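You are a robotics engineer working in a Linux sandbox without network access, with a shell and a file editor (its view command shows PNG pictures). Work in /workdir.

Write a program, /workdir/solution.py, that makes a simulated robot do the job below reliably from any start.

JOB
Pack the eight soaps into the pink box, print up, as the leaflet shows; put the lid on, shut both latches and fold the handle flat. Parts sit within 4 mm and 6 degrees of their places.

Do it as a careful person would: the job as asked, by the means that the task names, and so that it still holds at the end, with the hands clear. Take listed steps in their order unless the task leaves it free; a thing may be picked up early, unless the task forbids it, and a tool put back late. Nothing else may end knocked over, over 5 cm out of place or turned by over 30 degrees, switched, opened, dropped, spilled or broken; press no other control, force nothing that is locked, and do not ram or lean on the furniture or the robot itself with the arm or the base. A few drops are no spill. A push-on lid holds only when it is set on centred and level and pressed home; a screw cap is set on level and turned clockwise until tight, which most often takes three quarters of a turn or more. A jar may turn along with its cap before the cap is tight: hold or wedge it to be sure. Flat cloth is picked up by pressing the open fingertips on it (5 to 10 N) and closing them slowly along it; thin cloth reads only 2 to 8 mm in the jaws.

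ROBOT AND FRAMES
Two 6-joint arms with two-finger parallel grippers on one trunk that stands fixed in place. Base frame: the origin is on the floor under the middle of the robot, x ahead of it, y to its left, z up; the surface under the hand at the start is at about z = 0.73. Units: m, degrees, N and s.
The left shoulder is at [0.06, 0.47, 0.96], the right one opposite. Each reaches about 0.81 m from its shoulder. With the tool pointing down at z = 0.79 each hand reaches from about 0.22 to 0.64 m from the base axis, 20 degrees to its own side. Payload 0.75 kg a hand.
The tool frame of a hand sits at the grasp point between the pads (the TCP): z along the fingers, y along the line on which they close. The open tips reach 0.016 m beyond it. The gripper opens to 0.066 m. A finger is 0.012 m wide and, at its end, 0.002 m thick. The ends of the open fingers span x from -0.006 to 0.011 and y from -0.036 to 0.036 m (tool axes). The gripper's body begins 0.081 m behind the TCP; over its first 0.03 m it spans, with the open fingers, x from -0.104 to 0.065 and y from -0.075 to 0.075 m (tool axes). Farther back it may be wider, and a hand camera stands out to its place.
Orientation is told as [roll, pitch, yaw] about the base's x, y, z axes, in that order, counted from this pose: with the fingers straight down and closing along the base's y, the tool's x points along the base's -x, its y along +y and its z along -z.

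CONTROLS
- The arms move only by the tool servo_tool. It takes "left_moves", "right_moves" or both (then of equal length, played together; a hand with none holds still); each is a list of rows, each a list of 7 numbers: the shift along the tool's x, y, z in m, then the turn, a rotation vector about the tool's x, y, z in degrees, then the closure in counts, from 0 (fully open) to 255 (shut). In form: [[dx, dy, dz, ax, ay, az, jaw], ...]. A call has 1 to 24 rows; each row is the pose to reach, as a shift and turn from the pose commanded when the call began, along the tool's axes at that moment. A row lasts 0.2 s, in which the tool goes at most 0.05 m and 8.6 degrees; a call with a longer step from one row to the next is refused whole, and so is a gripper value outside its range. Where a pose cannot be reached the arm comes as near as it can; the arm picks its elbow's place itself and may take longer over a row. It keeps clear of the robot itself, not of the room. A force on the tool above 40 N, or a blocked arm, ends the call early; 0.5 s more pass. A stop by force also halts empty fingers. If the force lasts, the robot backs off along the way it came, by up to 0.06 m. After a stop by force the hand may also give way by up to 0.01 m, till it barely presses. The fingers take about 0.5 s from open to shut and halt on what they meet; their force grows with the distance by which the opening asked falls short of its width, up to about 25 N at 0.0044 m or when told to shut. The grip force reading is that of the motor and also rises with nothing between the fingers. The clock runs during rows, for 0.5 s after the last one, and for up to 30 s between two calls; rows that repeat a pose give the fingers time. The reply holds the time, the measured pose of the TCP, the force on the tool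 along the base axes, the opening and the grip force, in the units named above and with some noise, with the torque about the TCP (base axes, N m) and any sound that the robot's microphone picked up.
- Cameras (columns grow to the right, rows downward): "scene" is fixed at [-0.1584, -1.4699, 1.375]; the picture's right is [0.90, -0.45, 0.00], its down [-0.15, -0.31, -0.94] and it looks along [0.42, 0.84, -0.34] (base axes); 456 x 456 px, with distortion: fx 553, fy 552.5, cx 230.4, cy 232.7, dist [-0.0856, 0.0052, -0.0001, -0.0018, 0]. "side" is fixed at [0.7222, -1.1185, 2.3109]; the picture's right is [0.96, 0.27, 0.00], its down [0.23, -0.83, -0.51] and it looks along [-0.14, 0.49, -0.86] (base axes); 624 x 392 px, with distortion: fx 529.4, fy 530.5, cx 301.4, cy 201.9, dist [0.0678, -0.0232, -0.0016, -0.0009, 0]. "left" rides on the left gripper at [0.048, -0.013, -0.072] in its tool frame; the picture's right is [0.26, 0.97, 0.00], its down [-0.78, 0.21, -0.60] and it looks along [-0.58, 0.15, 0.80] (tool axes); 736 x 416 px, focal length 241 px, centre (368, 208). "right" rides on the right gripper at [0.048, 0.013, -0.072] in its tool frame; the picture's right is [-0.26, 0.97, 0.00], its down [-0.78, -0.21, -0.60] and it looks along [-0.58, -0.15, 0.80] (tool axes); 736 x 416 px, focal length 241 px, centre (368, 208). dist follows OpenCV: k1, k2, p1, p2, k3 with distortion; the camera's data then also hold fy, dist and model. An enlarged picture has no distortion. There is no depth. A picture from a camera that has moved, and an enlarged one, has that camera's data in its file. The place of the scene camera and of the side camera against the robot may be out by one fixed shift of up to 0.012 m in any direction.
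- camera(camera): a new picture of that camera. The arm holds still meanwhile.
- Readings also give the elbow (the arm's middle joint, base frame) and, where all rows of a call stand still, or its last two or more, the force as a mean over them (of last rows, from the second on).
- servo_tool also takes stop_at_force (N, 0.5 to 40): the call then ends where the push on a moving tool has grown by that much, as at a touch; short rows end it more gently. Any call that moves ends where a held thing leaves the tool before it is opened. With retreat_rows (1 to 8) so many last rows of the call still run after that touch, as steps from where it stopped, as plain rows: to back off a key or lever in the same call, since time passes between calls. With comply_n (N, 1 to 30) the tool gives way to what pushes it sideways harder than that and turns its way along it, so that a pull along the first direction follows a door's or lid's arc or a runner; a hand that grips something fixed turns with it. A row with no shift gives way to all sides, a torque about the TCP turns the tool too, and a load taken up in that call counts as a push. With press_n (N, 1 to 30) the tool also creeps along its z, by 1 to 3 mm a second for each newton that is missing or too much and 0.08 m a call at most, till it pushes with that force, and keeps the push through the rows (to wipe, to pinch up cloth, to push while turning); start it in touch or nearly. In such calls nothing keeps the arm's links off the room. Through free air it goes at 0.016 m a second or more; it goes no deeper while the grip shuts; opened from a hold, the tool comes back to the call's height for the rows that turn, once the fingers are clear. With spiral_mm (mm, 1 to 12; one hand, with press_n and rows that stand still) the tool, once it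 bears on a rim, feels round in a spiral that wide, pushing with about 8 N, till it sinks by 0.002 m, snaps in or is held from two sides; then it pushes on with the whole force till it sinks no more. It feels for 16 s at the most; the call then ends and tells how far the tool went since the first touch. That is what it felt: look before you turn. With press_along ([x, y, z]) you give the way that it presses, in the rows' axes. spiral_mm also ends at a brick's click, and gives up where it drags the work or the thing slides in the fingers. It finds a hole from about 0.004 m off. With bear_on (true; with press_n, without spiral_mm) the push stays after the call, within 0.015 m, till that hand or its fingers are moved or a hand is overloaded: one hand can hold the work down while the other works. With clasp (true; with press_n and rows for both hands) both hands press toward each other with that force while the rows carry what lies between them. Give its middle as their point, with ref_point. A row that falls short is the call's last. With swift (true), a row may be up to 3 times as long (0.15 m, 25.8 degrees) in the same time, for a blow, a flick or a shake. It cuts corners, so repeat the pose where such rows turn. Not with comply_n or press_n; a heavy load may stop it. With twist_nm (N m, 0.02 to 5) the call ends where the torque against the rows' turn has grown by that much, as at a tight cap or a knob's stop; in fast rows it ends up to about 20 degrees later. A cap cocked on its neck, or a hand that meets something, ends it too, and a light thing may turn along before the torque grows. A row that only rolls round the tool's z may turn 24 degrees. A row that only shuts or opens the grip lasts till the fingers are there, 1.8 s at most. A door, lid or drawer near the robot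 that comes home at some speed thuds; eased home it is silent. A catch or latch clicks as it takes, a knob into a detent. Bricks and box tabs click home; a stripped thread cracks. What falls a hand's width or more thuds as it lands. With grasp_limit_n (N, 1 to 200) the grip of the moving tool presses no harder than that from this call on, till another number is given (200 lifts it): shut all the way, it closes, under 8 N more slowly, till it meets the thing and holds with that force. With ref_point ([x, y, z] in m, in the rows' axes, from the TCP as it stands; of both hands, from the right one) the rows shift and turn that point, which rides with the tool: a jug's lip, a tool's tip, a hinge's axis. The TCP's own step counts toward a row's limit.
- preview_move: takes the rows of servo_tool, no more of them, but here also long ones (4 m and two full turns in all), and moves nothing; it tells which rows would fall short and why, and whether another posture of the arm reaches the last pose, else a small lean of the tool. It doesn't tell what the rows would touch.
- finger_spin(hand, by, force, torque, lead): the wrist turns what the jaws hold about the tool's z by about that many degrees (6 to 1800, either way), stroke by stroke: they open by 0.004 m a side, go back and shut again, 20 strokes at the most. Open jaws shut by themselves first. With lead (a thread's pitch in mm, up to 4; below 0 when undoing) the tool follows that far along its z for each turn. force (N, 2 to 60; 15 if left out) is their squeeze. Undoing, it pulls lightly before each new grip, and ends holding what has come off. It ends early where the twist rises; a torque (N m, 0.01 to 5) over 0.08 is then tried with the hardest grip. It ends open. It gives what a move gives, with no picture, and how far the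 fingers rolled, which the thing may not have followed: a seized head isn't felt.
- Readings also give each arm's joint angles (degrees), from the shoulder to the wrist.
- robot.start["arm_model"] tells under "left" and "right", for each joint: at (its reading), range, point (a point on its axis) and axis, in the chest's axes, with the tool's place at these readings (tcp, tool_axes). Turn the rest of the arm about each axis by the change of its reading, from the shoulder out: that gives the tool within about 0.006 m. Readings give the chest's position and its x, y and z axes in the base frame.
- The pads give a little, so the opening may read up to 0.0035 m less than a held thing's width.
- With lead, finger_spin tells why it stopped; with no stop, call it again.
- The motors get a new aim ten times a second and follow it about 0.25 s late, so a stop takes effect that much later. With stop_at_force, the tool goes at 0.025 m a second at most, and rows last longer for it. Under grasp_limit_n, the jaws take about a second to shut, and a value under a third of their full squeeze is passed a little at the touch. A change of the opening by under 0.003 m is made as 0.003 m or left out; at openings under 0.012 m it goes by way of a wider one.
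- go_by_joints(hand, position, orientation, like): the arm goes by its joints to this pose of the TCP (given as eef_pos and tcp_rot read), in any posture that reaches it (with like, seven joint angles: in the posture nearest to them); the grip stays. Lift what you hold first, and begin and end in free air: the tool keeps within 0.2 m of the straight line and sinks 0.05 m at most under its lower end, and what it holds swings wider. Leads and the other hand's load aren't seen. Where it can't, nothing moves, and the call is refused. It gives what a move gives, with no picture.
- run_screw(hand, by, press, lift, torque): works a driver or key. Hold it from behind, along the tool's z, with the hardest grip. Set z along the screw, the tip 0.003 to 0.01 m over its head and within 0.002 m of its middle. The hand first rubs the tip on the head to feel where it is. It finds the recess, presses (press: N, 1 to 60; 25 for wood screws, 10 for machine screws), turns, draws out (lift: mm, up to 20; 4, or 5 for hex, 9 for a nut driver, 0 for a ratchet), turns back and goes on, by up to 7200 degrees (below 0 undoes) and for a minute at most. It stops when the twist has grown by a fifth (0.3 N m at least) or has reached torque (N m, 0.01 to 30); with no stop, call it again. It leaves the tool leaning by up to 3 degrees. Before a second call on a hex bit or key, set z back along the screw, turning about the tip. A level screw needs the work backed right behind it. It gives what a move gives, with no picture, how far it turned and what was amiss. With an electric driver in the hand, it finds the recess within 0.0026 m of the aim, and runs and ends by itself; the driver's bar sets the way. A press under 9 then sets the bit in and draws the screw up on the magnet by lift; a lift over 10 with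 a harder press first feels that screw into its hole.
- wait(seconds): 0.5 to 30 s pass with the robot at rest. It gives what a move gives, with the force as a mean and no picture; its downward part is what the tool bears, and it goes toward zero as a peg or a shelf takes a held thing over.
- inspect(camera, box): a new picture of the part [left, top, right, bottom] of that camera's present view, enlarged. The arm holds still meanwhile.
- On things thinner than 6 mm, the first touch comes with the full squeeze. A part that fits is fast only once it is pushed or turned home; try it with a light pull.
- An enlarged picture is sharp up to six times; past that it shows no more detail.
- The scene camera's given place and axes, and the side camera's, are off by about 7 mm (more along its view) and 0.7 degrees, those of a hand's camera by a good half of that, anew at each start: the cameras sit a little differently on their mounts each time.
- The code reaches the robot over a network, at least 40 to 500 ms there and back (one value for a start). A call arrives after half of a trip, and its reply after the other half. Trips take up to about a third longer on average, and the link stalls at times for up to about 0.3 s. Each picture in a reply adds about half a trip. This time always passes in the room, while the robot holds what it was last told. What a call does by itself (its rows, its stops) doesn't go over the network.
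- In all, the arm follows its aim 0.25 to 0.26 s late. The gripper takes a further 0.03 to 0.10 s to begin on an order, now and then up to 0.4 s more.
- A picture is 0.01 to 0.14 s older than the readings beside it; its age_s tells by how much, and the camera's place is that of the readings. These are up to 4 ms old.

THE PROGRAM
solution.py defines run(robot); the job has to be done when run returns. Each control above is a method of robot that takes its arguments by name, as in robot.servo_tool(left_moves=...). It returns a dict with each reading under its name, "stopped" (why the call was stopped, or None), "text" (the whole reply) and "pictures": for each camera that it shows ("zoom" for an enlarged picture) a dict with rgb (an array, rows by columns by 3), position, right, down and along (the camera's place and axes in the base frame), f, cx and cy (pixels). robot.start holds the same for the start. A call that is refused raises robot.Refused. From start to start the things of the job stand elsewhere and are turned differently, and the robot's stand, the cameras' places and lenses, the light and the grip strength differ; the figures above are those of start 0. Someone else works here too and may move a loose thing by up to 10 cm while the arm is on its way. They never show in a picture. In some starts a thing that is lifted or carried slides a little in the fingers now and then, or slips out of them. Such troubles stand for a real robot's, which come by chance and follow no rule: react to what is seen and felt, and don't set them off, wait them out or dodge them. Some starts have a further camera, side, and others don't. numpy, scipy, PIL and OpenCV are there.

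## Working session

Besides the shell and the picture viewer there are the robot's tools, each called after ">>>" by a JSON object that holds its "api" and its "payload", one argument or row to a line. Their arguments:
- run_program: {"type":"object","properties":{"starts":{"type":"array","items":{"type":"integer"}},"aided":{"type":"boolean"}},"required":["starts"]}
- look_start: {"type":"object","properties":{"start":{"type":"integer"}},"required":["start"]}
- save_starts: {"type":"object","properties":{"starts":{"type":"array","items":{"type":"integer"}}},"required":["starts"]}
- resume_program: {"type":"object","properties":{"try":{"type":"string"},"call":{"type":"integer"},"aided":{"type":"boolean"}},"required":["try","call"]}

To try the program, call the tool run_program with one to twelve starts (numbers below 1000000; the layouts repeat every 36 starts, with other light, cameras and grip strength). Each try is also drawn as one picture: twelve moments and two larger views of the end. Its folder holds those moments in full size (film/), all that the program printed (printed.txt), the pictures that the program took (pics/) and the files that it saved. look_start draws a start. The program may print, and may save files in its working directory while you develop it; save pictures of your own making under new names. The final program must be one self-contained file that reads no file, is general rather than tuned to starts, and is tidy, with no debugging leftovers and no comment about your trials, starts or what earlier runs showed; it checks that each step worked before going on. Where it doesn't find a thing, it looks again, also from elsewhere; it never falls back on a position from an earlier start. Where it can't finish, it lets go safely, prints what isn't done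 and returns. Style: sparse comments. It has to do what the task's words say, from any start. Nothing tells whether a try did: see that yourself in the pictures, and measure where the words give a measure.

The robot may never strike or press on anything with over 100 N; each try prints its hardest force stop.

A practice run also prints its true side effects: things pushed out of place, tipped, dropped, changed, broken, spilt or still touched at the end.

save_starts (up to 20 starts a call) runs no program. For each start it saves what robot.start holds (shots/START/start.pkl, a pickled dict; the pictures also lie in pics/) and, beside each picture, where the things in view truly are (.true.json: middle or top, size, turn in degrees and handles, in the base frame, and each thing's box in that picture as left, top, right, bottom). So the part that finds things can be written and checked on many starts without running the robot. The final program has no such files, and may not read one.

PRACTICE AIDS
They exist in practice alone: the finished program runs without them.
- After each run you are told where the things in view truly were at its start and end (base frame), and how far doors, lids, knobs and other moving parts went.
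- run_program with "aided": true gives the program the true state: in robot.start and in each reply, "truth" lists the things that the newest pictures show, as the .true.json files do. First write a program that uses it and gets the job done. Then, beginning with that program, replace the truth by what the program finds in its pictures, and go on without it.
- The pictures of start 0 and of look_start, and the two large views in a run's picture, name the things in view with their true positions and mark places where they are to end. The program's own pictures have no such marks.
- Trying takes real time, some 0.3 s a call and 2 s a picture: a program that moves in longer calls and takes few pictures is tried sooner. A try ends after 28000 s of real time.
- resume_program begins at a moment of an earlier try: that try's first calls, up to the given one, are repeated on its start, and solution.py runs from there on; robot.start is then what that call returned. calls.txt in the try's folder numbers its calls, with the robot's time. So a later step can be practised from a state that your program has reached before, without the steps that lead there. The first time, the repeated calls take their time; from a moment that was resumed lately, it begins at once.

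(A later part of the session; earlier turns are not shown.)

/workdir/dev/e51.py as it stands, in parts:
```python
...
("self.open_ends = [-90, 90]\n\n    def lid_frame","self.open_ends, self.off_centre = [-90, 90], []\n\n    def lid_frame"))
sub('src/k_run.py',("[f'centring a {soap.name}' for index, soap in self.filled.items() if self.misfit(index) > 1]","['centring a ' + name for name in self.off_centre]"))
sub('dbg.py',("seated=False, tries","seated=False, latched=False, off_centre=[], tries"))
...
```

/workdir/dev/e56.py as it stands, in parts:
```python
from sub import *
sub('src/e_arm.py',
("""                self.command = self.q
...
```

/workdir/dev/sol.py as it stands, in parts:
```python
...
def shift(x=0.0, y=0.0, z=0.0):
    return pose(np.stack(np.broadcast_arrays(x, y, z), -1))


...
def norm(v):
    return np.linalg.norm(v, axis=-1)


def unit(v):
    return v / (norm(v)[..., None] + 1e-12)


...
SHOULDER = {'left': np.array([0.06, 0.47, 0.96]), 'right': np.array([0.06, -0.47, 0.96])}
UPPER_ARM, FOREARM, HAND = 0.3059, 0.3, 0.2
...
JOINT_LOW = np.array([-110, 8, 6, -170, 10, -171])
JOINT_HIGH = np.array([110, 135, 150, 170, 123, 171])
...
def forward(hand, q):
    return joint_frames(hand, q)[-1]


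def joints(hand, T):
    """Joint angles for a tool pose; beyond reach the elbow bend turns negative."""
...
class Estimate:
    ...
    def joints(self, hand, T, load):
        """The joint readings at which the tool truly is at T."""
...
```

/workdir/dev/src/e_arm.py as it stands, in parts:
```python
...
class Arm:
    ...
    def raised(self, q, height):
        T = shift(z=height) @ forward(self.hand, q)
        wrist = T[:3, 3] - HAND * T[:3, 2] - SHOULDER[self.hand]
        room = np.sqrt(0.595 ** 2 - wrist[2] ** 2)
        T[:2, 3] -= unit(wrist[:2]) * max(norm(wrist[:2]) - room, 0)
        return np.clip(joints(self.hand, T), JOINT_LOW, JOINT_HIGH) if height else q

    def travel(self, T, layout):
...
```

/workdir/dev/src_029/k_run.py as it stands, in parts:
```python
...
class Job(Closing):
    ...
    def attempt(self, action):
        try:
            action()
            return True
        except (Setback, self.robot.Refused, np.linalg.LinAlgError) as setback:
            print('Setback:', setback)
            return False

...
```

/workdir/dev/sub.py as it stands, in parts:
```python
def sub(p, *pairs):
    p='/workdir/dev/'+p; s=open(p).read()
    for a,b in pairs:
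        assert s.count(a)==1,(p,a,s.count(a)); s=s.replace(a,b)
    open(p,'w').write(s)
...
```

```bash
cd /workdir/dev; cat src/i_pack.py src/j_close.py
```

```text
# ---------------------------------------------------------------- packing

BOX_VIEWS = ((0.22, 0), (0.17, 30), (0.19, -30), (0.26, 0))
SLOT_PITCH = 0.071
SLOTS = [('red', -1), ('red', 1), ('green', 0)] * 2 + [('cream', -1), ('cream', 1)]
# Tilt, offset and depth of the grip. In the first layer the hand leans, so that its cameras clear the rim and the walls.
SLOT_GRIPS = [(15, 0.016, 0.013)] * 2 + [(9, 0.007, 0.013)] + [(0, 0, 0.015)] * 5


def slot_pose(index):
    """Where a soap belongs, in the box's frame."""
    column = SLOTS[index][1]
    top = BOX_FLOOR + sum(SOAP[kind][2] for kind, other in SLOTS[:index + 1] if other == column)
    return shift(column * SLOT_PITCH, 0, top) @ turn('z', 90)


def rocked(kind, roll, pitch):
    """A soap tipped about its middle and raised to stand on its lowest edge."""
    middle = up(-SOAP[kind][2] / 2)
    T = turn('y', pitch) @ turn('x', roll)
    half = SOAP[kind] / 2 - 0.003
    return up(np.abs(T[..., 2, :3]) @ half - half[2]) @ middle @ T @ inv(middle)


def handy(box):
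    """Whether the right arm can fill a box that stands so, and the arms can reach its latches."""
    x, y, askew = box[..., 0, 3], box[..., 1, 3], wrap(yaw_of(box) - 90, 180)
    left_end = np.stack([x - 0.33 * np.sin(askew * DEG), y + 0.33 * np.cos(askew * DEG)], -1)
    return ((0.36 < x) & (x < 0.535) & (-0.335 < y) & (y < -0.2) & (np.abs(askew) < 17)
            & (norm(left_end - SHOULDER['left'][:2]) < 0.592))


class Packing(Handling):
    def __init__(self, robot):
        super().__init__(robot)
        self.tries = [0] * len(SLOTS)

    @property
    def filled(self):
        return {soap.slot: soap for soap in self.soaps if soap.packed}

    def station_box(self):
        """Brings the box to where both arms can work on it, its long side toward the robot."""
        for _ in range(14):
            planner, bold = self.planners()
            judge, here = bold if self.filled else planner, self.pose(self.box)
            if handy(here) and not any(judge.stranded(soap, self.box, here) for soap in self.loose() if soap.kind in SOAP):
                return
            goals = planner.places(self.box, np.arange(0.38, 0.53, 0.02), np.arange(-0.32, -0.21, 0.02),
                                   [82, 90, 98, -82, -90, -98])
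            goals = goals[handy(shift(0.015, -0.012) @ goals)]
            cost = 12 * norm(goals[:, :2, 3] - [0.43, -0.27]) + np.abs(wrap(yaw_of(goals) - 95, 180)) / 20
            move = planner.toward_box_place(self.box, goals, cost) or bold.toward_box_place(self.box, goals, cost)
            if not move:
                break
            self.make(move)
        raise Setback('no room for the box')

    def placing_pose(self, arm, slot):
        """The tool's pose that sets the held soap in this slot, as level as the walls allow."""
        kind, box = arm.held.kind, self.pose(self.box)
        slot = max((slot, slot @ turn('z', 180)), key=lambda T: -(box @ T @ inv(arm.grasp))[0, 0])
        angles = grid(np.arange(-18.0, 19), np.arange(-6.0, 7, 2))
        tools = slot @ rocked(kind, *angles.T) @ inv(arm.grasp)
        room = wall_gap(apply(tools, gripper_points(OPEN)))
        best = (np.abs(angles) @ [1, 3] + 4000 * np.maximum(0.0045 - room, 0)).argmin()
        print('placing', angles[best], room[best].round(4))  # DEBUG
        if room[best] < 0.0005:
            raise Setback(f'the {arm.held.name} sits badly in the fingers')
        return box @ tools[best]

    def set_in(self, arm, slot):
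        """Lowers the held soap to this place in the box and lets go."""
        soap, top = arm.held, TABLE + slot[2, 3]
        middle = up(-SOAP[soap.kind][2] / 2)
        T = self.placing_pose(arm, slot)
        rise = min((arm.tool @ arm.grasp)[2, 3], TABLE + BOX_HEIGHT + 0.025 + SOAP[soap.kind][2]) - top
        arm.line(up(rise) @ T, up(0.011) @ T, learn=True)
        for _ in range(3):
            grasp = arm.grasp
            arm.settle(up(0.003) @ T, grasp @ middle, 0.0007, 0.002)
            self.check_held(arm)
            if (np.abs(to_twist(inv(grasp) @ arm.grasp)) > spread(0.0008, 1.5)).any():
                T = self.placing_pose(arm, slot)
            miss = arm.miss(T, arm.grasp @ middle)
            print('settled', (miss * 1000).round(1), arm.force)  # DEBUG
            if norm(miss[:2]) < 0.0016 and miss[2] < 0.006:
                break
        if miss[2] > 0.008:
            raise Setback(f'the {soap.name} does not go down')
        soap.packed = True
        self.release(arm, top)
        # Seen from here and then from above with the rim, the soap tells the arm's error deep in the box.
        self.observe(arm)
        arm.line(up(TABLE + BOX_HEIGHT + 0.04 - top) @ arm.tool, step=0.015)

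    def misfit(self, index):
        """How far a packed soap lies from its slot, as a part of what the job allows."""
        off = inv(self.pose(self.box) @ slot_pose(index)) @ self.pose(self.filled[index])
        return max(norm(off[:3, 3]) / 0.004, abs(wrap(yaw_of(off), 180)) / 6, tilt_of(off) / 6)

    def write_off(self, arm):
        thing = arm.held
        super().write_off(arm)
        if thing.slot is not None and self.over_box(self.pose(thing)[:3, 3]):
            thing.packed, thing.z = True, TABLE + slot_pose(thing.slot)[2, 3]

    def see_packed(self, soap):
        """Looks into the box, from other places too if need be, till this soap shows."""
        arm = self.take('right')
        arm.opening = OPEN
        for distance, aside in BOX_VIEWS:
            if soap in self.look_in_box(arm, distance, aside).sightings:
                return
            soap.known = False
        soap.packed, soap.z = False, soap.table_z
        raise Setback(f'a {soap.name} is not seen in the box')

    def regrip(self, soap):
        """Takes hold of a soap in the box again."""
        arm, box, here = self.take('right'), self.pose(self.box), self.pose(soap)
        here = here @ turn('z', 180 * (here[0, 0] < 0))
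        choices = grid(np.arange(-20, 21, 2), np.arange(0, 25, 3), np.arange(-0.01, 0.031, 0.005))
        roll, tilt, offset = choices.T
        tools = (here @ shift(offset, 0, -0.009 - 0.033 * np.abs(np.sin(roll * DEG)))
                 @ turn('x', roll) @ turn('y', -tilt) @ DOWN @ inv(TIP))
        points = apply(tools, gripper_points(OPEN))
        room = wall_gap(apply(inv(box), points))
        others = {other: self.pose(other) for other in self.soaps if other.packed and other is not soap}
        if others:
            room = np.minimum(room, gaps(others, points).min(1) + 0.002)
        unusual = np.abs(choices - [0, *SLOT_GRIPS[soap.slot][:2]]) @ [1, 0.3, 200]
        best = (unusual + 4000 * np.maximum(0.004 - room, 0)).argmin()
        print('regrip', choices[best], room[best])  # DEBUG
        if room[best] < 0:
            raise Setback(f'the fingers have no room at the {soap.name}')
        arm.opening = OPEN
        arm.travel(up(TABLE + BOX_HEIGHT + 0.04 - here[2, 3]) @ tools[best], self.layout())
        self.grasp(arm, soap, tools[best], 0.012)
        return arm

    def pack_next(self):
        """Sets the next soap in, or one that is out of place again, and looks at the result."""
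        self.search([self.box])
        index = self.unfinished_slots()[0]
        slot = slot_pose(index)
        if index in self.filled:
            if not self.filled[index].known:
                return self.see_packed(self.filled[index])
            if self.tries[index] > 8:
                raise Setback(f'a {self.filled[index].name} does not stay in its place')
            self.tries[index] += 1
            arm = self.regrip(self.filled[index])
        else:
            self.station_box()
            arm = self.fetch(SLOTS[index][0], either_way('carry', ['right'], [(grip_pose(*SLOT_GRIPS[index]), 1)]))
            arm.held.slot = index
            self.look_in_box(arm, 0.19)
            if not self.filled:
                # Nothing guides the hand in the empty box, so the first soap goes by way of its middle.
                slot[0, 3], self.tries[index] = 0, -1
        self.set_in(arm, slot)
        self.see_packed(self.filled[index])
        off = inv(slot_pose(index)) @ inv(self.pose(self.box)) @ self.pose(self.filled[index])  # DEBUG
        print('PACKED', index, (off[:2, 3] * 1000).round(1), wrap(yaw_of(off), 180).round(1), 'true', true_off(self, index))  # DEBUG

    def unfinished_slots(self):
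        def uncovered(index):
            return not any(other > index and SLOTS[other][1] == SLOTS[index][1] for other in self.filled)

        def allowed(index):
            tries = self.tries[index]
            return 2 if tries > 5 else min(0.56 + 0.09 * tries, 0.92) if index == max(self.filled) else 0.92

        askew = [index for index, soap in self.filled.items()
                 if uncovered(index) and (not soap.known or self.misfit(index) > allowed(index))]
        return askew + [index for index in range(len(SLOTS)) if index not in self.filled]


# ---------------------------------------------------------------- lid, latches and handle

LATCH_HINGE = shift(0.158, 0, -0.013)
HANDLE_HINGE = up(0.018)
HANDLE = np.array([[side * x, 0, r] for side in (1, -1) for x, r in (
    (0.005, 0.0345), (0.015, 0.0345), (0.025, 0.0345), (0.035, 0.0338), (0.043, 0.031), (0.05, 0.026),
    (0.054, 0.019), (0.053, 0.012))])


# The lower fingertip's ways round a latch's hinge, in mm outward and up. Its pad first drags the hanging
# flap out by its end, then gets under it, lifts it and tips it toward the lid.
BEFORE_FLAP, UNDER_FLAP = (14, -33), (-3, -33)
DRAG_OUT = [(-3, -24), (7, -22), (16, -17), (22, -25), BEFORE_FLAP]
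LIFT = [(0, -23), (9, -17), (16, -8), (19, 4), (16, 13), (11, 18), (6, 18), (1, 18), (-4, 18)]


def latch_tools(hinge, end, lean, swing, path):
    """Poses of a hand that points at the box's end, one finger over the other, its camera toward the robot."""
    x, z = np.transpose(path) / 1000
    turned = turn('z', swing) @ turn('y', lean) @ DOWN @ turn('z', end)
    tip = TIP @ shift(0, -np.sign(turned[2, 1]) * OPEN / 2)
    return hinge @ shift(x + 0.0045 * abs(np.sin(swing * DEG)), 0.02 * np.sin(swing * DEG), z) @ turned @ inv(tip)


def handle_angle(view, lid):
    """How far the handle leans from upright toward the lid's y: it is bluer and darker than the lid beside it."""
    angles = np.arange(-94.0, 95)
    bar = view.project(apply(lid @ HANDLE_HINGE @ turn('x', -angles), HANDLE))
    along = np.concatenate([np.gradient(half, axis=1) for half in np.split(bar, 2, 1)], 1)
    across = unit(along)[..., ::-1] * [1, -1] * view.f / norm(lid[:3, 3])
    inner = np.mean([sample(view.rgb, bar + k * across) for k in (-0.0015, 0, 0.0015)], 0)
    outer = np.mean([sample(view.rgb, bar + k * across) for k in (-0.007, 0.007)], 0)
    contrast = blueness(inner) - blueness(outer) + 0.008 * ramp(brighter(outer, inner), 0, 0.3)
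    score = (np.clip(contrast, -0.01, 0.04) * (sample(view.free, bar) > 0.99)).mean(1)
    print('handle score', score.max().round(4))  # DEBUG
    return angles[score.argmax()] if score.max() > 0.0058 else None


def flap_hangs(view, lid):
    """Whether the pink bar behind the latch toward the lid's x shows; None if the fingers hide the place."""
    bar = view.project(apply(lid @ LATCH_HINGE, grid([-0.004, 0, 0.0026], np.linspace(-0.02, 0.02, 9), [0.009])))
    shown = sample(view.free, bar) > 0.99
    return bool(np.median(redness(sample(view.rgb, bar))[shown]) > 0.05) if shown.sum() > 2 else None


def lid_rise(lid):
    """How far the highest edge of a lid stands above its place on the box."""
    return apply(lid, outline_points(LID_OUT, 0)[0])[:, 2].max() - TABLE - LID_SEAT


class Closing(Packing):
    def __init__(self, robot):
        super().__init__(robot)
        self.seated = self.latched = self.folded = False
        self.open_ends, self.off_centre = [-90, 90], []

    def lid_frame(self, end=90):
        """The lid's pose with x toward the robot's left (90) or right (-90)."""
        lid = up(LID_SEAT) @ self.pose(self.box)
        return lid @ turn('z', 180 * (lid[1, 0] * end < 0))

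    def seat_for(self, arm, grip):
        """The lid's place in the box's frame, the way round that suits the arm."""
        return max((flat(0, 0, flip, LID_SEAT) for flip in (0, 180)),
                   key=lambda T: joint_margin(arm.joints_for(HOVER @ self.pose(self.box) @ T @ grip)))

    def try_seat(self, arm, seat):
        """Lowers the lid; gives how high it stays."""
        def over(height):
            return up(height) @ self.pose(self.box) @ seat @ inv(arm.grasp)

        arm.line(over(0.022), learn=True)
        arm.settle(over(0.015), arm.grasp)
        self.check_held(arm)
        arm.settle(over(0.013), arm.grasp)
        self.lower(arm, over(-0.001), arm.grasp, 0.004)
        self.check_held(arm)
        lid = inv(self.pose(self.box)) @ arm.tool @ arm.grasp  # DEBUG
        print('lid', (lid[:3, 3] * 1000).round(1), tilt_of(lid).round(1), arm.force, true_lid(arm))  # DEBUG
        return lid_rise(arm.tool @ arm.grasp)

    def put_lid(self):
        self.off_centre = [soap.name for index, soap in self.filled.items() if self.misfit(index) > 1]
        self.station_box()
        arm, grip = self.take('right'), LID_HOLDS[0].grip
        self.look_in_box(arm)
        # The lid will hide the box, so the arm first sees it from the posture that sets the lid on.
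        self.glance(arm, self.box, up(0.03) @ self.pose(self.box) @ self.seat_for(arm, grip) @ grip)
        self.fetch('lid', LID_HOLDS)
        seat = self.seat_for(arm, inv(arm.grasp))
        arm.travel(HOVER @ self.pose(self.box) @ seat @ inv(arm.grasp), self.layout())
        self.check_held(arm)
        for x, y in ((0, 0), (4, 0), (-4, 0), (0, 3.5), (0, -3.5), (7, 0), (-7, 0)):
            high = self.try_seat(arm, shift(x / 1000, y / 1000) @ seat)
            if not 0.0065 < high < 0.025:
                break
            arm.line(up(0.02) @ arm.tool, step=0.012)
            self.check_held(arm)
        if high > 0.0065:
            raise Setback('the lid does not go down')
        self.lid.packed = True
        self.release(arm, TABLE + LID_SEAT)
        arm.line(up(0.06) @ arm.tool, step=0.015)

    def write_off(self, arm):
        thing = arm.held
        super().write_off(arm)
        if thing is self.lid and self.over_box(self.pose(thing)[:3, 3]):
            thing.packed = True

    def lift_off(self, arm, lid):
        self.estimate.put(self.lid, lid)
        self.lid.lean, arm.opening = inv(self.pose(self.lid)) @ lid, LID_HOLDS[0].opening
        T = max((lid @ hold.grip for hold in LID_HOLDS[:2]), key=lambda T: joint_margin(arm.joints_for(T)))
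        arm.travel(HOVER @ T, self.layout())
        self.grasp(arm, self.lid, T, 0.04)

    def press_home(self, arm, lid):
        """Presses on the raised end of a lid that one latch holds, and draws it away from that latch."""
        lid = lid @ turn('z', 180 * (lid[2, 0] < 0))
        T, arm.opening = pose(apply(lid, [[0.1, 0, 0.02]])[0]) @ grip_pose(0, 0, 0), 0.02
        arm.travel(HOVER @ T, self.layout())
        arm.line(up(0.01) @ T, learn=True)
        for along in (0, 0.005, 0.01):
            arm.press(up(-0.006) @ pose(along * lid[:3, 0]) @ T, 10)
        arm.line(HOVER @ arm.tool)
        self.open_ends = [-90, 90]

    def check_lid(self):
        """Looks whether the lid lies flat on the box."""
        arm = self.take('right')
        arm.opening = OPEN
        for distance, aside in BOX_VIEWS:
            arm.travel(self.box_view(arm, distance + 0.03, aside), self.layout())
            view = arm.picture()
            view.hide_fingers(arm.mount, arm.gap)
            sighting = follow_outline(view, inv(self.camera(view)) @ self.lid_frame(), lid_edges)
            if sighting:
                break
        else:
            self.lid.packed, self.lid.known, self.lid.z = self.latched, False, TABLE
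            raise Setback('the lid is not seen on the box')
        lid = self.camera(view) @ sighting.T
        print('lid rise', round(lid_rise(lid) * 1000, 1), tilt_of(lid).round(1), sighting.match)  # DEBUG
        if lid_rise(lid) > 0.007:
            (self.press_home if self.latched else self.lift_off)(arm, lid)
            raise Setback('the lid lay askew')
        self.seated = True
        self.look_in_box(arm, 0.25)

    def see_closed(self, view, end=90):
        """The lid's frame as this picture's camera sees it."""
        if self.box not in view.sightings:
            self.box.known = False
            raise Setback('the box is not where it was')
        return view.sightings[self.box].T @ inv(self.pose(self.box)) @ self.lid_frame(end)

    def look_close(self, arm):
        """The arm's errors are little known where it points level, so each picture may shift it."""
        self.estimate.doubt_arm(arm.hand, spread(0.003, 0.4))
        a = inv(self.pose(self.box)) @ arm.tool @ TIP  # DEBUG
        view = self.observe(arm)
        print('surprise', round(self.estimate.surprise), ((inv(self.pose(self.box)) @ arm.tool @ TIP - a)[:3, 3] * 1000).round(1))  # DEBUG
        return view

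    def sight_end(self, arm, places):
        """Looks at the box's end from one place after the other till it shows."""
        for place in places:
            arm.travel(place, self.layout())
            if self.box in self.look_close(arm).sightings:
                return
        self.box.known = False
        raise Setback('the box is not where it was')

    def line_up(self, end):
        """Brings an arm before a latch; gives the arm, its poses along a path and a place to look from."""
        self.search([self.box])
        others = self.layout(self.box, self.lid)
        for swing, lean, hand in itertools.product((0, 10, -10, 20, -20, 30, -30, 42, -42), (88, 80), HANDS):
            def tools(*path):
                return latch_tools(self.lid_frame(end) @ LATCH_HINGE, end, lean, swing, path)

            def place(height):
                return up(height) @ tools(UNDER_FLAP)[0] @ shift(0.03, 0, -0.075)

            way = np.concatenate([[place(0.11), place(0)], tools(UNDER_FLAP, *LIFT)])
            q = self.arms[hand].joints_for(way)
            if joint_margin(q).min() > 3 and q[:, 2].min() > 20 and gaps(others, apply(way, gripper_points(OPEN))).min() > 0.015:
                arm = self.take(hand)
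                arm.opening = OPEN
                self.sight_end(arm, map(place, (0.11, 0.14, 0.08)))
                self.sight_end(arm, map(place, (0, -0.01)))
                print('stroke', hand, swing, lean, q[2])  # DEBUG
                return arm, tools, place(0.11)
        raise Setback('a latch is out of reach')

    def stroke_latch(self, end):
        """Gives whether the latch clicked, and whether its flap still hangs."""
        arm, tools, place = self.line_up(end)
        def say(tag, p):  # DEBUG
            print(tag, p, (self.lid_frame(end)[:3, :3].T @ arm.miss(tools(p)[0]) * 1000).round(1), arm.force, (arm.command - arm.q).round(1))  # DEBUG
        for point in ((24, -44), (20, -24), BEFORE_FLAP):
            arm.line(*tools(point), learn=True)
        self.look_close(arm)
        arm.clicked = False
        for way in (DRAG_OUT, LIFT):
            for point in (BEFORE_FLAP, UNDER_FLAP):
                arm.settle(tools(point)[0], across=0.002, upright=0.002, tries=3)
                say('at', point)  # DEBUG
            for point in way:
                T = tools(point)[0]
                arm.line(T, step=0.008)
                if not arm.clicked:
                    arm.settle(T, across=0.003, upright=0.003, tries=2)
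                say('at', point)  # DEBUG
                if arm.clicked or norm(arm.miss(T)) > 0.009:
                    break
        arm.line(shift(*0.025 * self.lid_frame(end)[:3, 0]) @ arm.tool, place)
        self.estimate.loosen(self.box, (0.003, 0.003, 1))
        view = self.look_close(arm)
        hangs = flap_hangs(view, self.see_closed(view, end)) if self.box in view.sightings else None
        print('latch', arm.clicked, hangs, angles(arm))  # DEBUG
        return arm.clicked, not arm.clicked if hangs is None else hangs

    def shut_latch(self):
        """A latch clicks as it takes; one that stays up through three silent strokes was shut already."""
        for _ in range(3):
            clicked, hangs = self.stroke_latch(self.open_ends[0])
            if hangs:
                self.seated = False
                raise Setback('a latch has not shut')
            if clicked:
                break
        self.open_ends, self.latched = self.open_ends[1:], True

    def see_handle(self):
        self.search([self.box])
        arm = self.take('right')
        arm.opening = 0.03
        for distance, aside in ((0.28, 40), (0.24, 28), (0.3, 55)):
            lid = self.lid_frame()
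            view = self.look_at(arm, lid[:3, 3] + [0, 0, 0.02], distance, yaw_of(lid) - np.array([aside, 50]), (36, 28), (0, -0.45, 1))
            angle = handle_angle(view, self.see_closed(view))
            print('handle', angle, angles(arm))  # DEBUG
            if angle is not None:
                return arm, angle
        raise Setback('the handle is not seen')

    def push_handle(self, arm, side, path):
        """Leads both fingertips along a path: mm toward one side of the handle's hinge and over it."""
        hinge, path = self.lid_frame() @ HANDLE_HINGE, np.array(path) / 1000
        for tilt in (0, 8, 16, 24):
            tools = hinge @ shift(0, side * path[:, 0], path[:, 1]) @ turn('z', -90) @ grip_pose(tilt, 0, 0)
            if arm.joints_for(tools)[:, 2].min() > 17:
                break
        arm.travel(up(0.03) @ tools[0], self.layout())
        arm.line(tools[0], learn=True)
        arm.settle(tools[0], across=0.001, upright=0.002)
        arm.line(*tools[1:], step=0.008)
        print('pushed', (arm.miss(tools[-1]) * 1000).round(1), arm.force)  # DEBUG
        arm.line(up(0.03) @ shift(*(tools[-2] - tools[-1])[:3, 3] / 2) @ tools[-1])

    def fold_handle(self):
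        """The handle folds to one side only; a light nudge tells which."""
        arm, angle = self.see_handle()
        side = 1 if angle > -3 else -1
        for depth in (0, 2, 4, 6, 8):
            if abs(angle) < 13:
                self.push_handle(arm, side, [(-21, 28), (depth, 28)])
                before, angle = angle, self.see_handle()[1]
                side *= 1 if side * (angle - before) > 4 else -1
        for depth in (0, 0, -4, -8):
            if abs(angle) < 13:
                break
            if abs(angle) < 50:
                self.push_handle(arm, np.sign(angle), [(-21, 28), (0, 27), (12, 21), (22, 12)])
                angle = self.see_handle()[1]
                continue
            reach, height = 34.5 * np.sin(abs(angle) * DEG), 34.5 * np.cos(angle * DEG)
            self.push_handle(arm, np.sign(angle), [(reach, height + 12), (33, height / 2), (34, depth)])
            angle = self.see_handle()[1]
            self.folded = abs(angle) >= 84
            if self.folded:
                return
        raise Setback('the handle does not fold flat')
```

```bash
cd /workdir/dev; cat build.py dbg.py r1.py r7.py t77.py t76.py ld.py lg.py lt.py pv.py
```

```text
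import sys,os,textwrap,base64
os.chdir('/workdir')
def prints():
    s='# Grey pictures of the printed faces, 1 mm a pixel (JPEG).\nPRINT_PICTURES = {\n'
    for k in('red','green','cream'):
        t=base64.b64encode(open(f'dev/print_{k}.jpg','rb').read()).decode()
        s+=f"    '{k}': (\n"+''.join(f"        '{t[i:i+108]}'\n" for i in range(0,len(t),108))+'    ),\n'
    return s+'}\n\n'
def source(*extra):
    fs=sorted(os.listdir('dev/src')); fs=[f for f in fs if f.endswith('.py')]
    s=open('dev/src/'+fs[0]).read()+prints()+''.join(open('dev/src/'+f).read() for f in fs[1:])
    return s.rstrip()+'\n'+''.join('\n\n'+open(e).read() for e in extra)
if __name__=='__main__':
    open('solution.py','w').write(source(*sys.argv[1:])); open('dev/sol.py','w').write(source())
import pickle, time, traceback
np.set_printoptions(suppress=True, precision=4, linewidth=170)
LOG = []
import builtins
_f = open('log.txt', 'w'); EVENTS = []
def print(*a, **k):
    builtins.print(*a, **k, file=_f); _f.flush(); s = ' '.join(map(str, a))
    if s.startswith(('Setback', 'Not done', 'The box is', 'Traceback', 'regrip')) or '] !' in s or 'Error' in s: EVENTS.append(f'[{SPY[0].n}]' + s.strip()[-600 if 'Error' in s else 0:].replace('Setback: ', '').replace('the ', ''))
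SPY = []
class Spy:
    def __init__(s, r): s.r, s.start, s.Refused, s.n, s.truth = r, r.start, r.Refused, 0, {}
    def __getattr__(s, k):
        def f(**kw):
            rep = getattr(s.r, k)(**kw); s.n += 1
            for l in rep['text'].split('\n'):
                if any(w in l.lower() for w in ('reach', 'sound', 'hear', 'stopped', 'click', 'thud', 'slip', 'left the')): print(f'   [{s.n}] !', l[:200])
            if rep.get('truth') and k == 'camera': s.truth = rep['truth']
            return rep
        return f
def report(job):
    for t in job.things + [job.leaflet]: print('  ', t.kind, t.known, job.estimate.x[t.slots].round(3), end=';')
    print()
_obs = Scene.observe
def observe(self, arm):
    v = _obs(self, arm)
    LOG.append(dict(n=arm.robot.n, hand=arm.hand, q=v.q, load=v.load, gap=arm.gap, mount=v.mount, balance=arm.balance, grasp=v.grasp, cam=self.camera(v), truth=arm.robot.truth,
                    poses=[(t.kind, self.pose(t), t.known) for t in self.things], seen=[(self.things.index(t), s.T, s.information, s.match, s.seen) for t, s in v.sightings.items()]))
    print(f'   [{arm.robot.n}] {arm.hand[0]} sees', ' '.join(f'{t.kind[0]}{s.match:.2f}' for t, s in v.sightings.items()), 'lost:' + ''.join(t.kind[0] for t in self.things if t.found and not t.known) if any(t.found and not t.known for t in self.things) else '',
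          '' if not arm.held else 'NOT IN HAND' if v.grasp is None else f'tip in {arm.held.kind} {((inv(v.grasp) @ TIP)[:3, 3] * 1000).round(1)} {Rotation.from_matrix((inv(v.grasp) @ inv(DOWN))[:3, :3]).as_euler("xyz", degrees=True).round(1)}')
    return v
Scene.observe = observe
GO = []
_go = Arm.go
def go(self, way, step=0.02, learn=True, dwell=False):
    q0, c0 = self.q, self.command
    _go(self, way, step, learn, dwell)
    GO.append(dict(n=self.robot.n, hand=self.hand, q0=q0, c0=c0, way=np.array(way), command=self.command, q=self.q, load=self.load, learn=learn, step=step, force=self.force))
Arm.go = go
def guarded(f):
    def run(robot):
        SPY.append(Spy(robot))
        try: f(SPY[0])
        except Exception: print(traceback.format_exc()[-900:])
        builtins.print('; '.join(EVENTS)[-1100:], 'wall', round(time.time() - T0))
        pickle.dump(LOG, open('log.pkl', 'wb')); pickle.dump(GO, open('go.pkl', 'wb'))
    return run
def true_off(job, index):
    tr = job.arms['right'].robot.truth
    if not tr: return None
    tr = tr if isinstance(tr, list) else tr.get('things', tr)
    mid = lambda t: np.array(t['centre'])
    yaw = lambda t: t['yaw']
    try:
        b = [t for t in tr if t['name'] == 'storage box'][0]
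        B = flat(*mid(b)[:2], yaw(b)); B = B @ turn('z', 180 * ((inv(B) @ job.pose(job.box))[0, 0] < 0))
        S = B @ slot_pose(index); c = (S @ up(-SOAP[SLOTS[index][0]][2] / 2))[:3, 3]
        s = min((t for t in tr if t['name'] == 'soap pack'), key=lambda t: norm(mid(t) - c))
        return (S[:3, :3].T @ (mid(s) - c) * 1000).round(1), round(wrap(yaw(s) - yaw_of(S), 180), 1)
    except Exception as e: return repr(e)
def resumed(robot, path=None):
    st = dict(robot.wait(seconds=0.5))
    if path:
        import sys, types
        class U(pickle.Unpickler):
            def find_class(s, m, n): return globals()[n] if n in ('Job', 'Arm', 'Thing', 'Estimate', 'Scene') else super().find_class(m, n)
        job = Job.__new__(Job); job.__dict__ = U(open(path, 'rb')).load()
        job.pose = job.estimate.pose; job.robot = robot
        for t in job.things + [job.leaflet]: t.name = NAMES[t.kind]; t.__dict__.setdefault('lean', None)
        for k, v in dict(box_in_sight=False, surveyed=True, open_ends=[-90, 90], folded=False, seated=False, latched=False, off_centre=[], tries=[0] * 8).items(): job.__dict__.setdefault(k, v)
        for a in job.arms.values(): a.robot = robot; a.clicked = False; a.read(st); a.__dict__.setdefault('learnt_at', a.q)
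        return job
    st['pictures'] = {h: robot.camera(camera=h)['pictures'][h] for h in HANDS}
    robot.start = st
    return Job(robot)
def save(job, name='state.pkl'):
    import sys, types
    m = sys.modules.setdefault(Job.__module__, types.ModuleType(Job.__module__))
    for c in (Job, Arm, Thing, Estimate): setattr(m, c.__name__, c)
    rs = [a.robot for a in job.arms.values()]
    for a in job.arms.values(): a.robot = None
    pickle.dump({k: v for k, v in job.__dict__.items() if k not in ('pose', 'robot', 'filled')}, open(name, 'wb'))
    for a, r in zip(job.arms.values(), rs): a.robot = r
def zoom(job, arm, point, k=4):
    v = arm.picture() if False else None
    cam = arm.tool @ arm.mount; P = apply(inv(cam), [point])[0]; u = P[:2] / P[2] * 241.3 + [368, 208]
    w, h = 368 / k, 208 / k; u = np.clip(u, [w, h], [736 - w, 416 - h])
    p = arm.robot.inspect(camera=arm.hand, box=[int(x) for x in (u[0] - w, u[1] - h, u[0] + w, u[1] + h)])['pictures']['zoom']
    LOG.append(dict(n=arm.robot.n, hand=arm.hand, cam=cam, zoom=(p['f'], p['cx'], p['cy']), poses=[(t.kind, job.pose(t), t.known) for t in job.things], q=arm.q, zaxes=camera_place(p), given=forward(arm.hand, arm.q) @ arm.given_mount))
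    print('zoom', arm.robot.n)
def angles(arm):
    tr = arm.robot.truth; tr = tr if isinstance(tr, list) else tr.get('things', [])
    return [(t['name'].split()[-2][0] + t['name'].split()[-1][0], t['now']) for t in tr if 'now' in t] + [t['centre'][:2] + [t['yaw']] for t in tr if t['name'] == 'storage box']
def checkpoint(job):
    n = job.robot.n; save(job, f's{n}.pkl'); print('-- checkpoint', n, 'cpu', round(time.process_time()), 'wall', round(time.time() - T0))
T0 = time.time()
def true_lid(arm):
    tr = {t['name']: t for t in arm.robot.truth or []}
    return [(tr[k]['centre'], tr[k]['yaw'], tr[k].get('tilt')) for k in ('soap box lid', 'storage box') if k in tr]
@guarded
def run(robot):
    Job(robot).work()
@guarded
def run(robot):
    job = resumed(robot, '/workdir/runs/029_start222/s98.pkl')
    for _ in range(3):
        if len(job.filled) < 2: job.attempt(job.pack_next) or job.recover()
from lg import *
np.set_printoptions(precision=0)
cases='028_start198:55 028_start208:80 028_start214:23 028_start214:33 029_start216:12 029_start218:21 029_start218:31 029_start225:512 034_start237:12 034_start237:114 034_start238:44 034_start243:23'.split()
for c in cases:
    r,n=c.split(':'); l=load(r)[int(n)]
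    v=view(l); T0=[s[1] for s in l['seen'] if s[0]==0][0]
    out=[]
    for x,y,yaw,sc in find_blobs(v,l['cam'],'box',RIM_OUT[:2],TABLE+0.14,2,0.03):
        s=see_outline(v,inv(l['cam'])@flat(x,y,yaw),box_edges,(24,16,12,8,6,4,3,3))
        if s: out.append(f"blob {s.match:.2f}/{s.seen:.1f} {(inv(T0)@s.T)[:3,3]*1000}")
    for name,S in (('again',T0),('+x',T0@shift(0.04)),('-x',T0@shift(-0.04))):
        s=see_outline(v,S,box_edges,(24,16,12,8,6,4,3,3))
        if s: out.append(f"{name} {s.match:.2f} {(inv(T0)@s.T)[:3,3]*1000}")
    print(c,[round(s[3],2) for s in l['seen'] if s[0]==0],' | '.join(out))
# refit the box in logged pictures with a low match, from more starts
import pickle,sys,glob,json
from sol import *
np.set_printoptions(suppress=True, precision=0, linewidth=190)
def getview(d,l):
    f=glob.glob(f"{d}/pics/{l['n']:03d}_{l['hand']}.png")[0]; j=json.load(open(f[:-3]+'json'))
    v=View(dict(rgb=cv2.imread(f)[:,:,::-1].astype(float),f=j.get('f',j.get('fx')),cx=j['cx'],cy=j['cy']),l['balance'])
    v.hide_fingers(l['mount'],l['gap'])
    return v
if __name__=='__main__':
  M=[]
  for d in sorted(sum((glob.glob(f'/workdir/runs/{r}_start*') for r in sys.argv[1:]),[])):
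    LOG=pickle.load(open(d+'/log.pkl','rb')); out=[]
    for l in LOG:
        for i,T,inf,m,s in l.get('seen',[]):
            if i==0:
                closed=any(t['name']=='soap box lid' and t['centre'][2]>0.86 and t['centre'][2]<0.9 for t in l['truth'] or []) and not l['load']
                M.append((m,closed,l['load']>0))
                if m<0.78 and not closed: out.append(f"{l['n']}{l['hand'][0]}{'H' if l['load'] else ''}:{m:.2f}/{s:.1f}")
    print(d[-12:],' '.join(out))
  M=np.array(M)
  for c in(0,1):
    for h in (0,1): print(c,h,np.histogram(M[(M[:,1]==c)&(M[:,2]==h),0],[0.5,0.6,0.7,0.75,0.8,0.85,0.9,0.95,1.01])[0])
import sys,pickle,glob; sys.path[:0]=['/workdir/dev']
import sol; from sol import *
np.set_printoptions(suppress=True, precision=3, linewidth=170)
def load(run,n):
    class U(pickle.Unpickler):
        def find_class(s,m,n): return getattr(sol,n) if n in ('Job','Arm','Thing','Estimate','Scene') else super().find_class(m,n)
    job=Job.__new__(Job); job.__dict__=U(open(glob.glob(f'/workdir/runs/{run}*')[0]+f'/s{n}.pkl','rb')).load(); job.pose=job.estimate.pose
    return job
def show(job):
    for t,T in job.layout().items(): print(t.kind,T[:2,3],yaw_of(T).round())
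    print('front',job.front, 'failures',len(job.failures))
import sys,os,pickle,glob,json
sys.path.insert(0,'/workdir/dev')
from sol import *
from mont import mont,gam
np.set_printoptions(suppress=True, precision=4, linewidth=170)
def rundir(r): return glob.glob(f'/workdir/runs/{r}*')[0]
def load(r):
    d=rundir(r); L=pickle.load(open(d+'/log.pkl','rb'))
    calls=[l.split() for l in open(d+'/calls.txt') if l[0].isdigit()]
    cams=[int(c[0]) for c in calls if c[3] in('camera','inspect')]
    files=sorted((f for f in glob.glob(d+'/pics/*.png') if not os.path.basename(f).startswith('000')),key=lambda f:int(os.path.basename(f).split('_')[0]))
    m=dict(zip(cams[::-1],files[::-1])); off=0
    off=cams[-1]-max(e['n'] for e in L) if int(calls[-1][0])>L[-1]['n']+60 else 0
    for e in L: e['file']=m.get(e['n']+off)
    return {e['n']:e for e in L}
def view(e):
    p=json.load(open(e['file'][:-3]+'json')); p['rgb']=cv2.imread(e['file'])[...,::-1]
    v=View(p,e['balance']); v.hide_fingers(e['mount'],e['gap']); v.hand,v.q,v.load,v.mount=e['hand'],e['q'],e['load'],e['mount']
    return v
def img(e,g=0.7):
    i=gam(cv2.imread(e['file']),g); cv2.putText(i,str(e['n']),(3,14),0,.5,(0,255,255),1); return i
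def dots(i,v,T,pts,c=(0,255,0)):
    P=apply(T,pts)
    for u in v.project(P[P[:,2]>0.01]):
        if np.abs(u).max()<3000: cv2.circle(i,tuple(np.round((u-.5)*16).astype(int)),12,c,-1,cv2.LINE_AA,4)
if __name__=='__main__':
    L=load(sys.argv[1]); mont([img(L[int(n)]) for n in sys.argv[4:]],int(sys.argv[2]),'/workdir/pics/m.png',float(sys.argv[3]))
import sys,re,glob
r,a,b=sys.argv[1],int(sys.argv[2]),int(sys.argv[3]); on=False
for l in open(glob.glob(f'/workdir/runs/{r}*')[0]+'/log.txt'):
    m=re.match(r'\s*\[(\d+)\]',l)
    if m: on=a<=int(m[1])<=b
    if on: print(l.rstrip()[:170])
from lg import *
out=[]
for a in sys.argv[3:]:
    s,ns=a.split(':'); L=load(s if '_' in s else '022_start'+s)
    for n in ns.split(','):
        e=L[int(n)]; i=img(e); v=view(e); cv2.putText(i,s,(60,14),0,.5,(0,255,255),1)
        for k,P,known in e['poses']:
            if abs(P[0,3])>.01: dots(i,v,inv(e['cam'])@P,FACE[k][::1 if k in('box','lid') else 5],(0,255,0) if known else (0,0,255))
        out.append(i)
mont(out,int(sys.argv[1]),'/workdir/pics/m.png',float(sys.argv[2]))
```

```bash
cd /workdir/dev; cat sub.py; python - <<'E'
from sub import *
sub('src/e_arm.py',("""        T = shift(z=height) @ forward(self.hand, q)
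        wrist = T[:3, 3] - HAND * T[:3, 2] - SHOULDER[self.hand]
        room = np.sqrt(0.595 ** 2 - wrist[2] ** 2)
        T[:2, 3] -= unit(wrist[:2]) * max(norm(wrist[:2]) - room, 0)
        return np.clip(joints(self.hand, T), JOINT_LOW, JOINT_HIGH) if height else q
""","""        \"\"\"The posture with the tool that much higher, drawn in as far as the arm's length demands.\"\"\"
        T = forward(self.hand, q)
        wrist = T[:3, 3] - HAND * T[:3, 2] - SHOULDER[self.hand]
        height = min(height, 0.5 - wrist[2])
        if height <= 0:
            return q
        beyond = max(norm(wrist[:2]) - np.sqrt(0.595 ** 2 - (wrist[2] + height) ** 2), 0)
        return np.clip(joints(self.hand, shift(*-beyond * unit(wrist[:2]), height) @ T), JOINT_LOW, JOINT_HIGH)
"""))
sub('src/k_run.py',("except (Setback, self.robot.Refused, np.linalg.LinAlgError) as setback:","except (Setback, self.robot.Refused, ValueError, cv2.error) as setback:"))
E
python build.py dev/dbg.py dev/r1.py; time python t77.py
```

```text
def sub(p, *pairs):
    p='/workdir/dev/'+p; s=open(p).read()
    for a,b in pairs:
        assert s.count(a)==1,(p,a,s.count(a)); s=s.replace(a,b)
    open(p,'w').write(s)
def span(p,a,b,new):
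    p='/workdir/dev/'+p; s=open(p).read(); i=s.index(a); j=s.index(b,i) if b else len(s)
    open(p,'w').write(s[:i]+new+s[j:])
028_start198:55 [np.float64(0.73)] blob 0.73/0.3 [-0. -0. -0.] | again 0.68 [1. 0. 0.] | +x 0.52 [81. -6. 63.] | -x 0.72 [-1. -1.  0.]
028_start208:80 [np.float64(0.72)] blob 0.72/0.3 [ 1.  0. -0.] | again 0.72 [0. 0. 0.] | +x 0.73 [ 2.  1. -0.]
028_start214:23 [np.float64(0.76)] blob 0.97/0.7 [8. 5. 7.] | again 0.97 [8. 5. 7.] | +x 0.63 [11.  7.  7.] | -x 0.97 [8. 5. 7.]
028_start214:33 [np.float64(0.74)] blob 0.74/0.3 [0. 0. 0.] | again 0.64 [ 3. 10.  3.] | +x 0.53 [-55.   9.  55.] | -x 0.57 [-69.  -1.  54.]
029_start216:12 [np.float64(0.72)] blob 0.71/0.6 [ 0. -0.  0.] | again 0.72 [ 0. -0.  0.] | +x 0.72 [-0.  0. -0.]
029_start218:21 [np.float64(0.69)] blob 0.63/0.9 [ 0. -8. -6.] | again 0.63 [-0. -9. -6.] | +x 0.62 [-1. -9. -6.] | -x 0.55 [-14. -19. -13.]
029_start218:31 [np.float64(0.63)] blob 0.85/0.4 [-81.   2.  -4.] | again 0.64 [10.  2. 43.]
029_start225:512 [np.float64(0.78)] blob 0.80/0.4 [-0.  0.  0.] | again 0.78 [-0.  0. -0.] | +x 0.60 [59. -2.  1.] | -x 0.80 [-0.  0. -0.]
034_start237:12 [np.float64(0.74)] blob 0.74/0.6 [-0. -0.  0.] | again 0.74 [-0. -0.  0.] | -x 0.74 [ 0. -0. -0.]
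034_start237:114 [np.float64(0.78)] blob 0.78/0.6 [-0. -0. -0.] | again 0.78 [0. 0. 0.] | -x 0.52 [-5. 11. -3.]
034_start238:44 [np.float64(0.74)] blob 0.97/0.6 [78.  0. -0.] | blob 0.69/0.4 [-27.  -1.  -1.] | again 0.70 [-10.  -1.   1.] | +x 0.97 [79.  1. -0.] | -x 0.72 [-10.  -2.   1.]
034_start243:23 [np.float64(0.69)] blob 0.69/0.6 [ 2. -1. -1.] | again 0.83 [-10.  -4.   9.] | +x 0.66 [ 6.  4. -6.] | -x 0.61 [-4. -1.  1.]
real	0m4.050s
user	0m4.157s
sys	0m0.071s
```

```bash
cd /workdir/dev; python pv.py 2 1.0 034_start243:23 034_start238:44 029_start218:21,31; python lt.py 034_start243 1 40
```

```text
   [8] r sees b0.93 l0.97 r0.89 g0.93
   [10] r sees b0.98 l0.94 r0.93 r0.96
   [13] r sees b0.97 r0.93 r0.92 r0.93 c0.93
   [15] r sees l1.00
   [23] l sees b0.69 r0.92 r0.87 c0.96
   [25] l sees b0.98 r0.86 r0.85 g0.96 lost:c
   [27] l sees r0.87 r0.81 g0.87 r0.89 g0.87 c0.94 c0.90
   [29] l sees r0.86 r0.85 c0.95
-- checkpoint 29 cpu 10 wall 85
move box slide right [ 0.374 -0.134] [ 0.4  -0.24] -82.0
   [33] r sees b1.00
Setback: the box lies elsewhere
move box slide right [ 0.404 -0.146] [ 0.4  -0.24] -82.0
   [36] r sees b1.00
```

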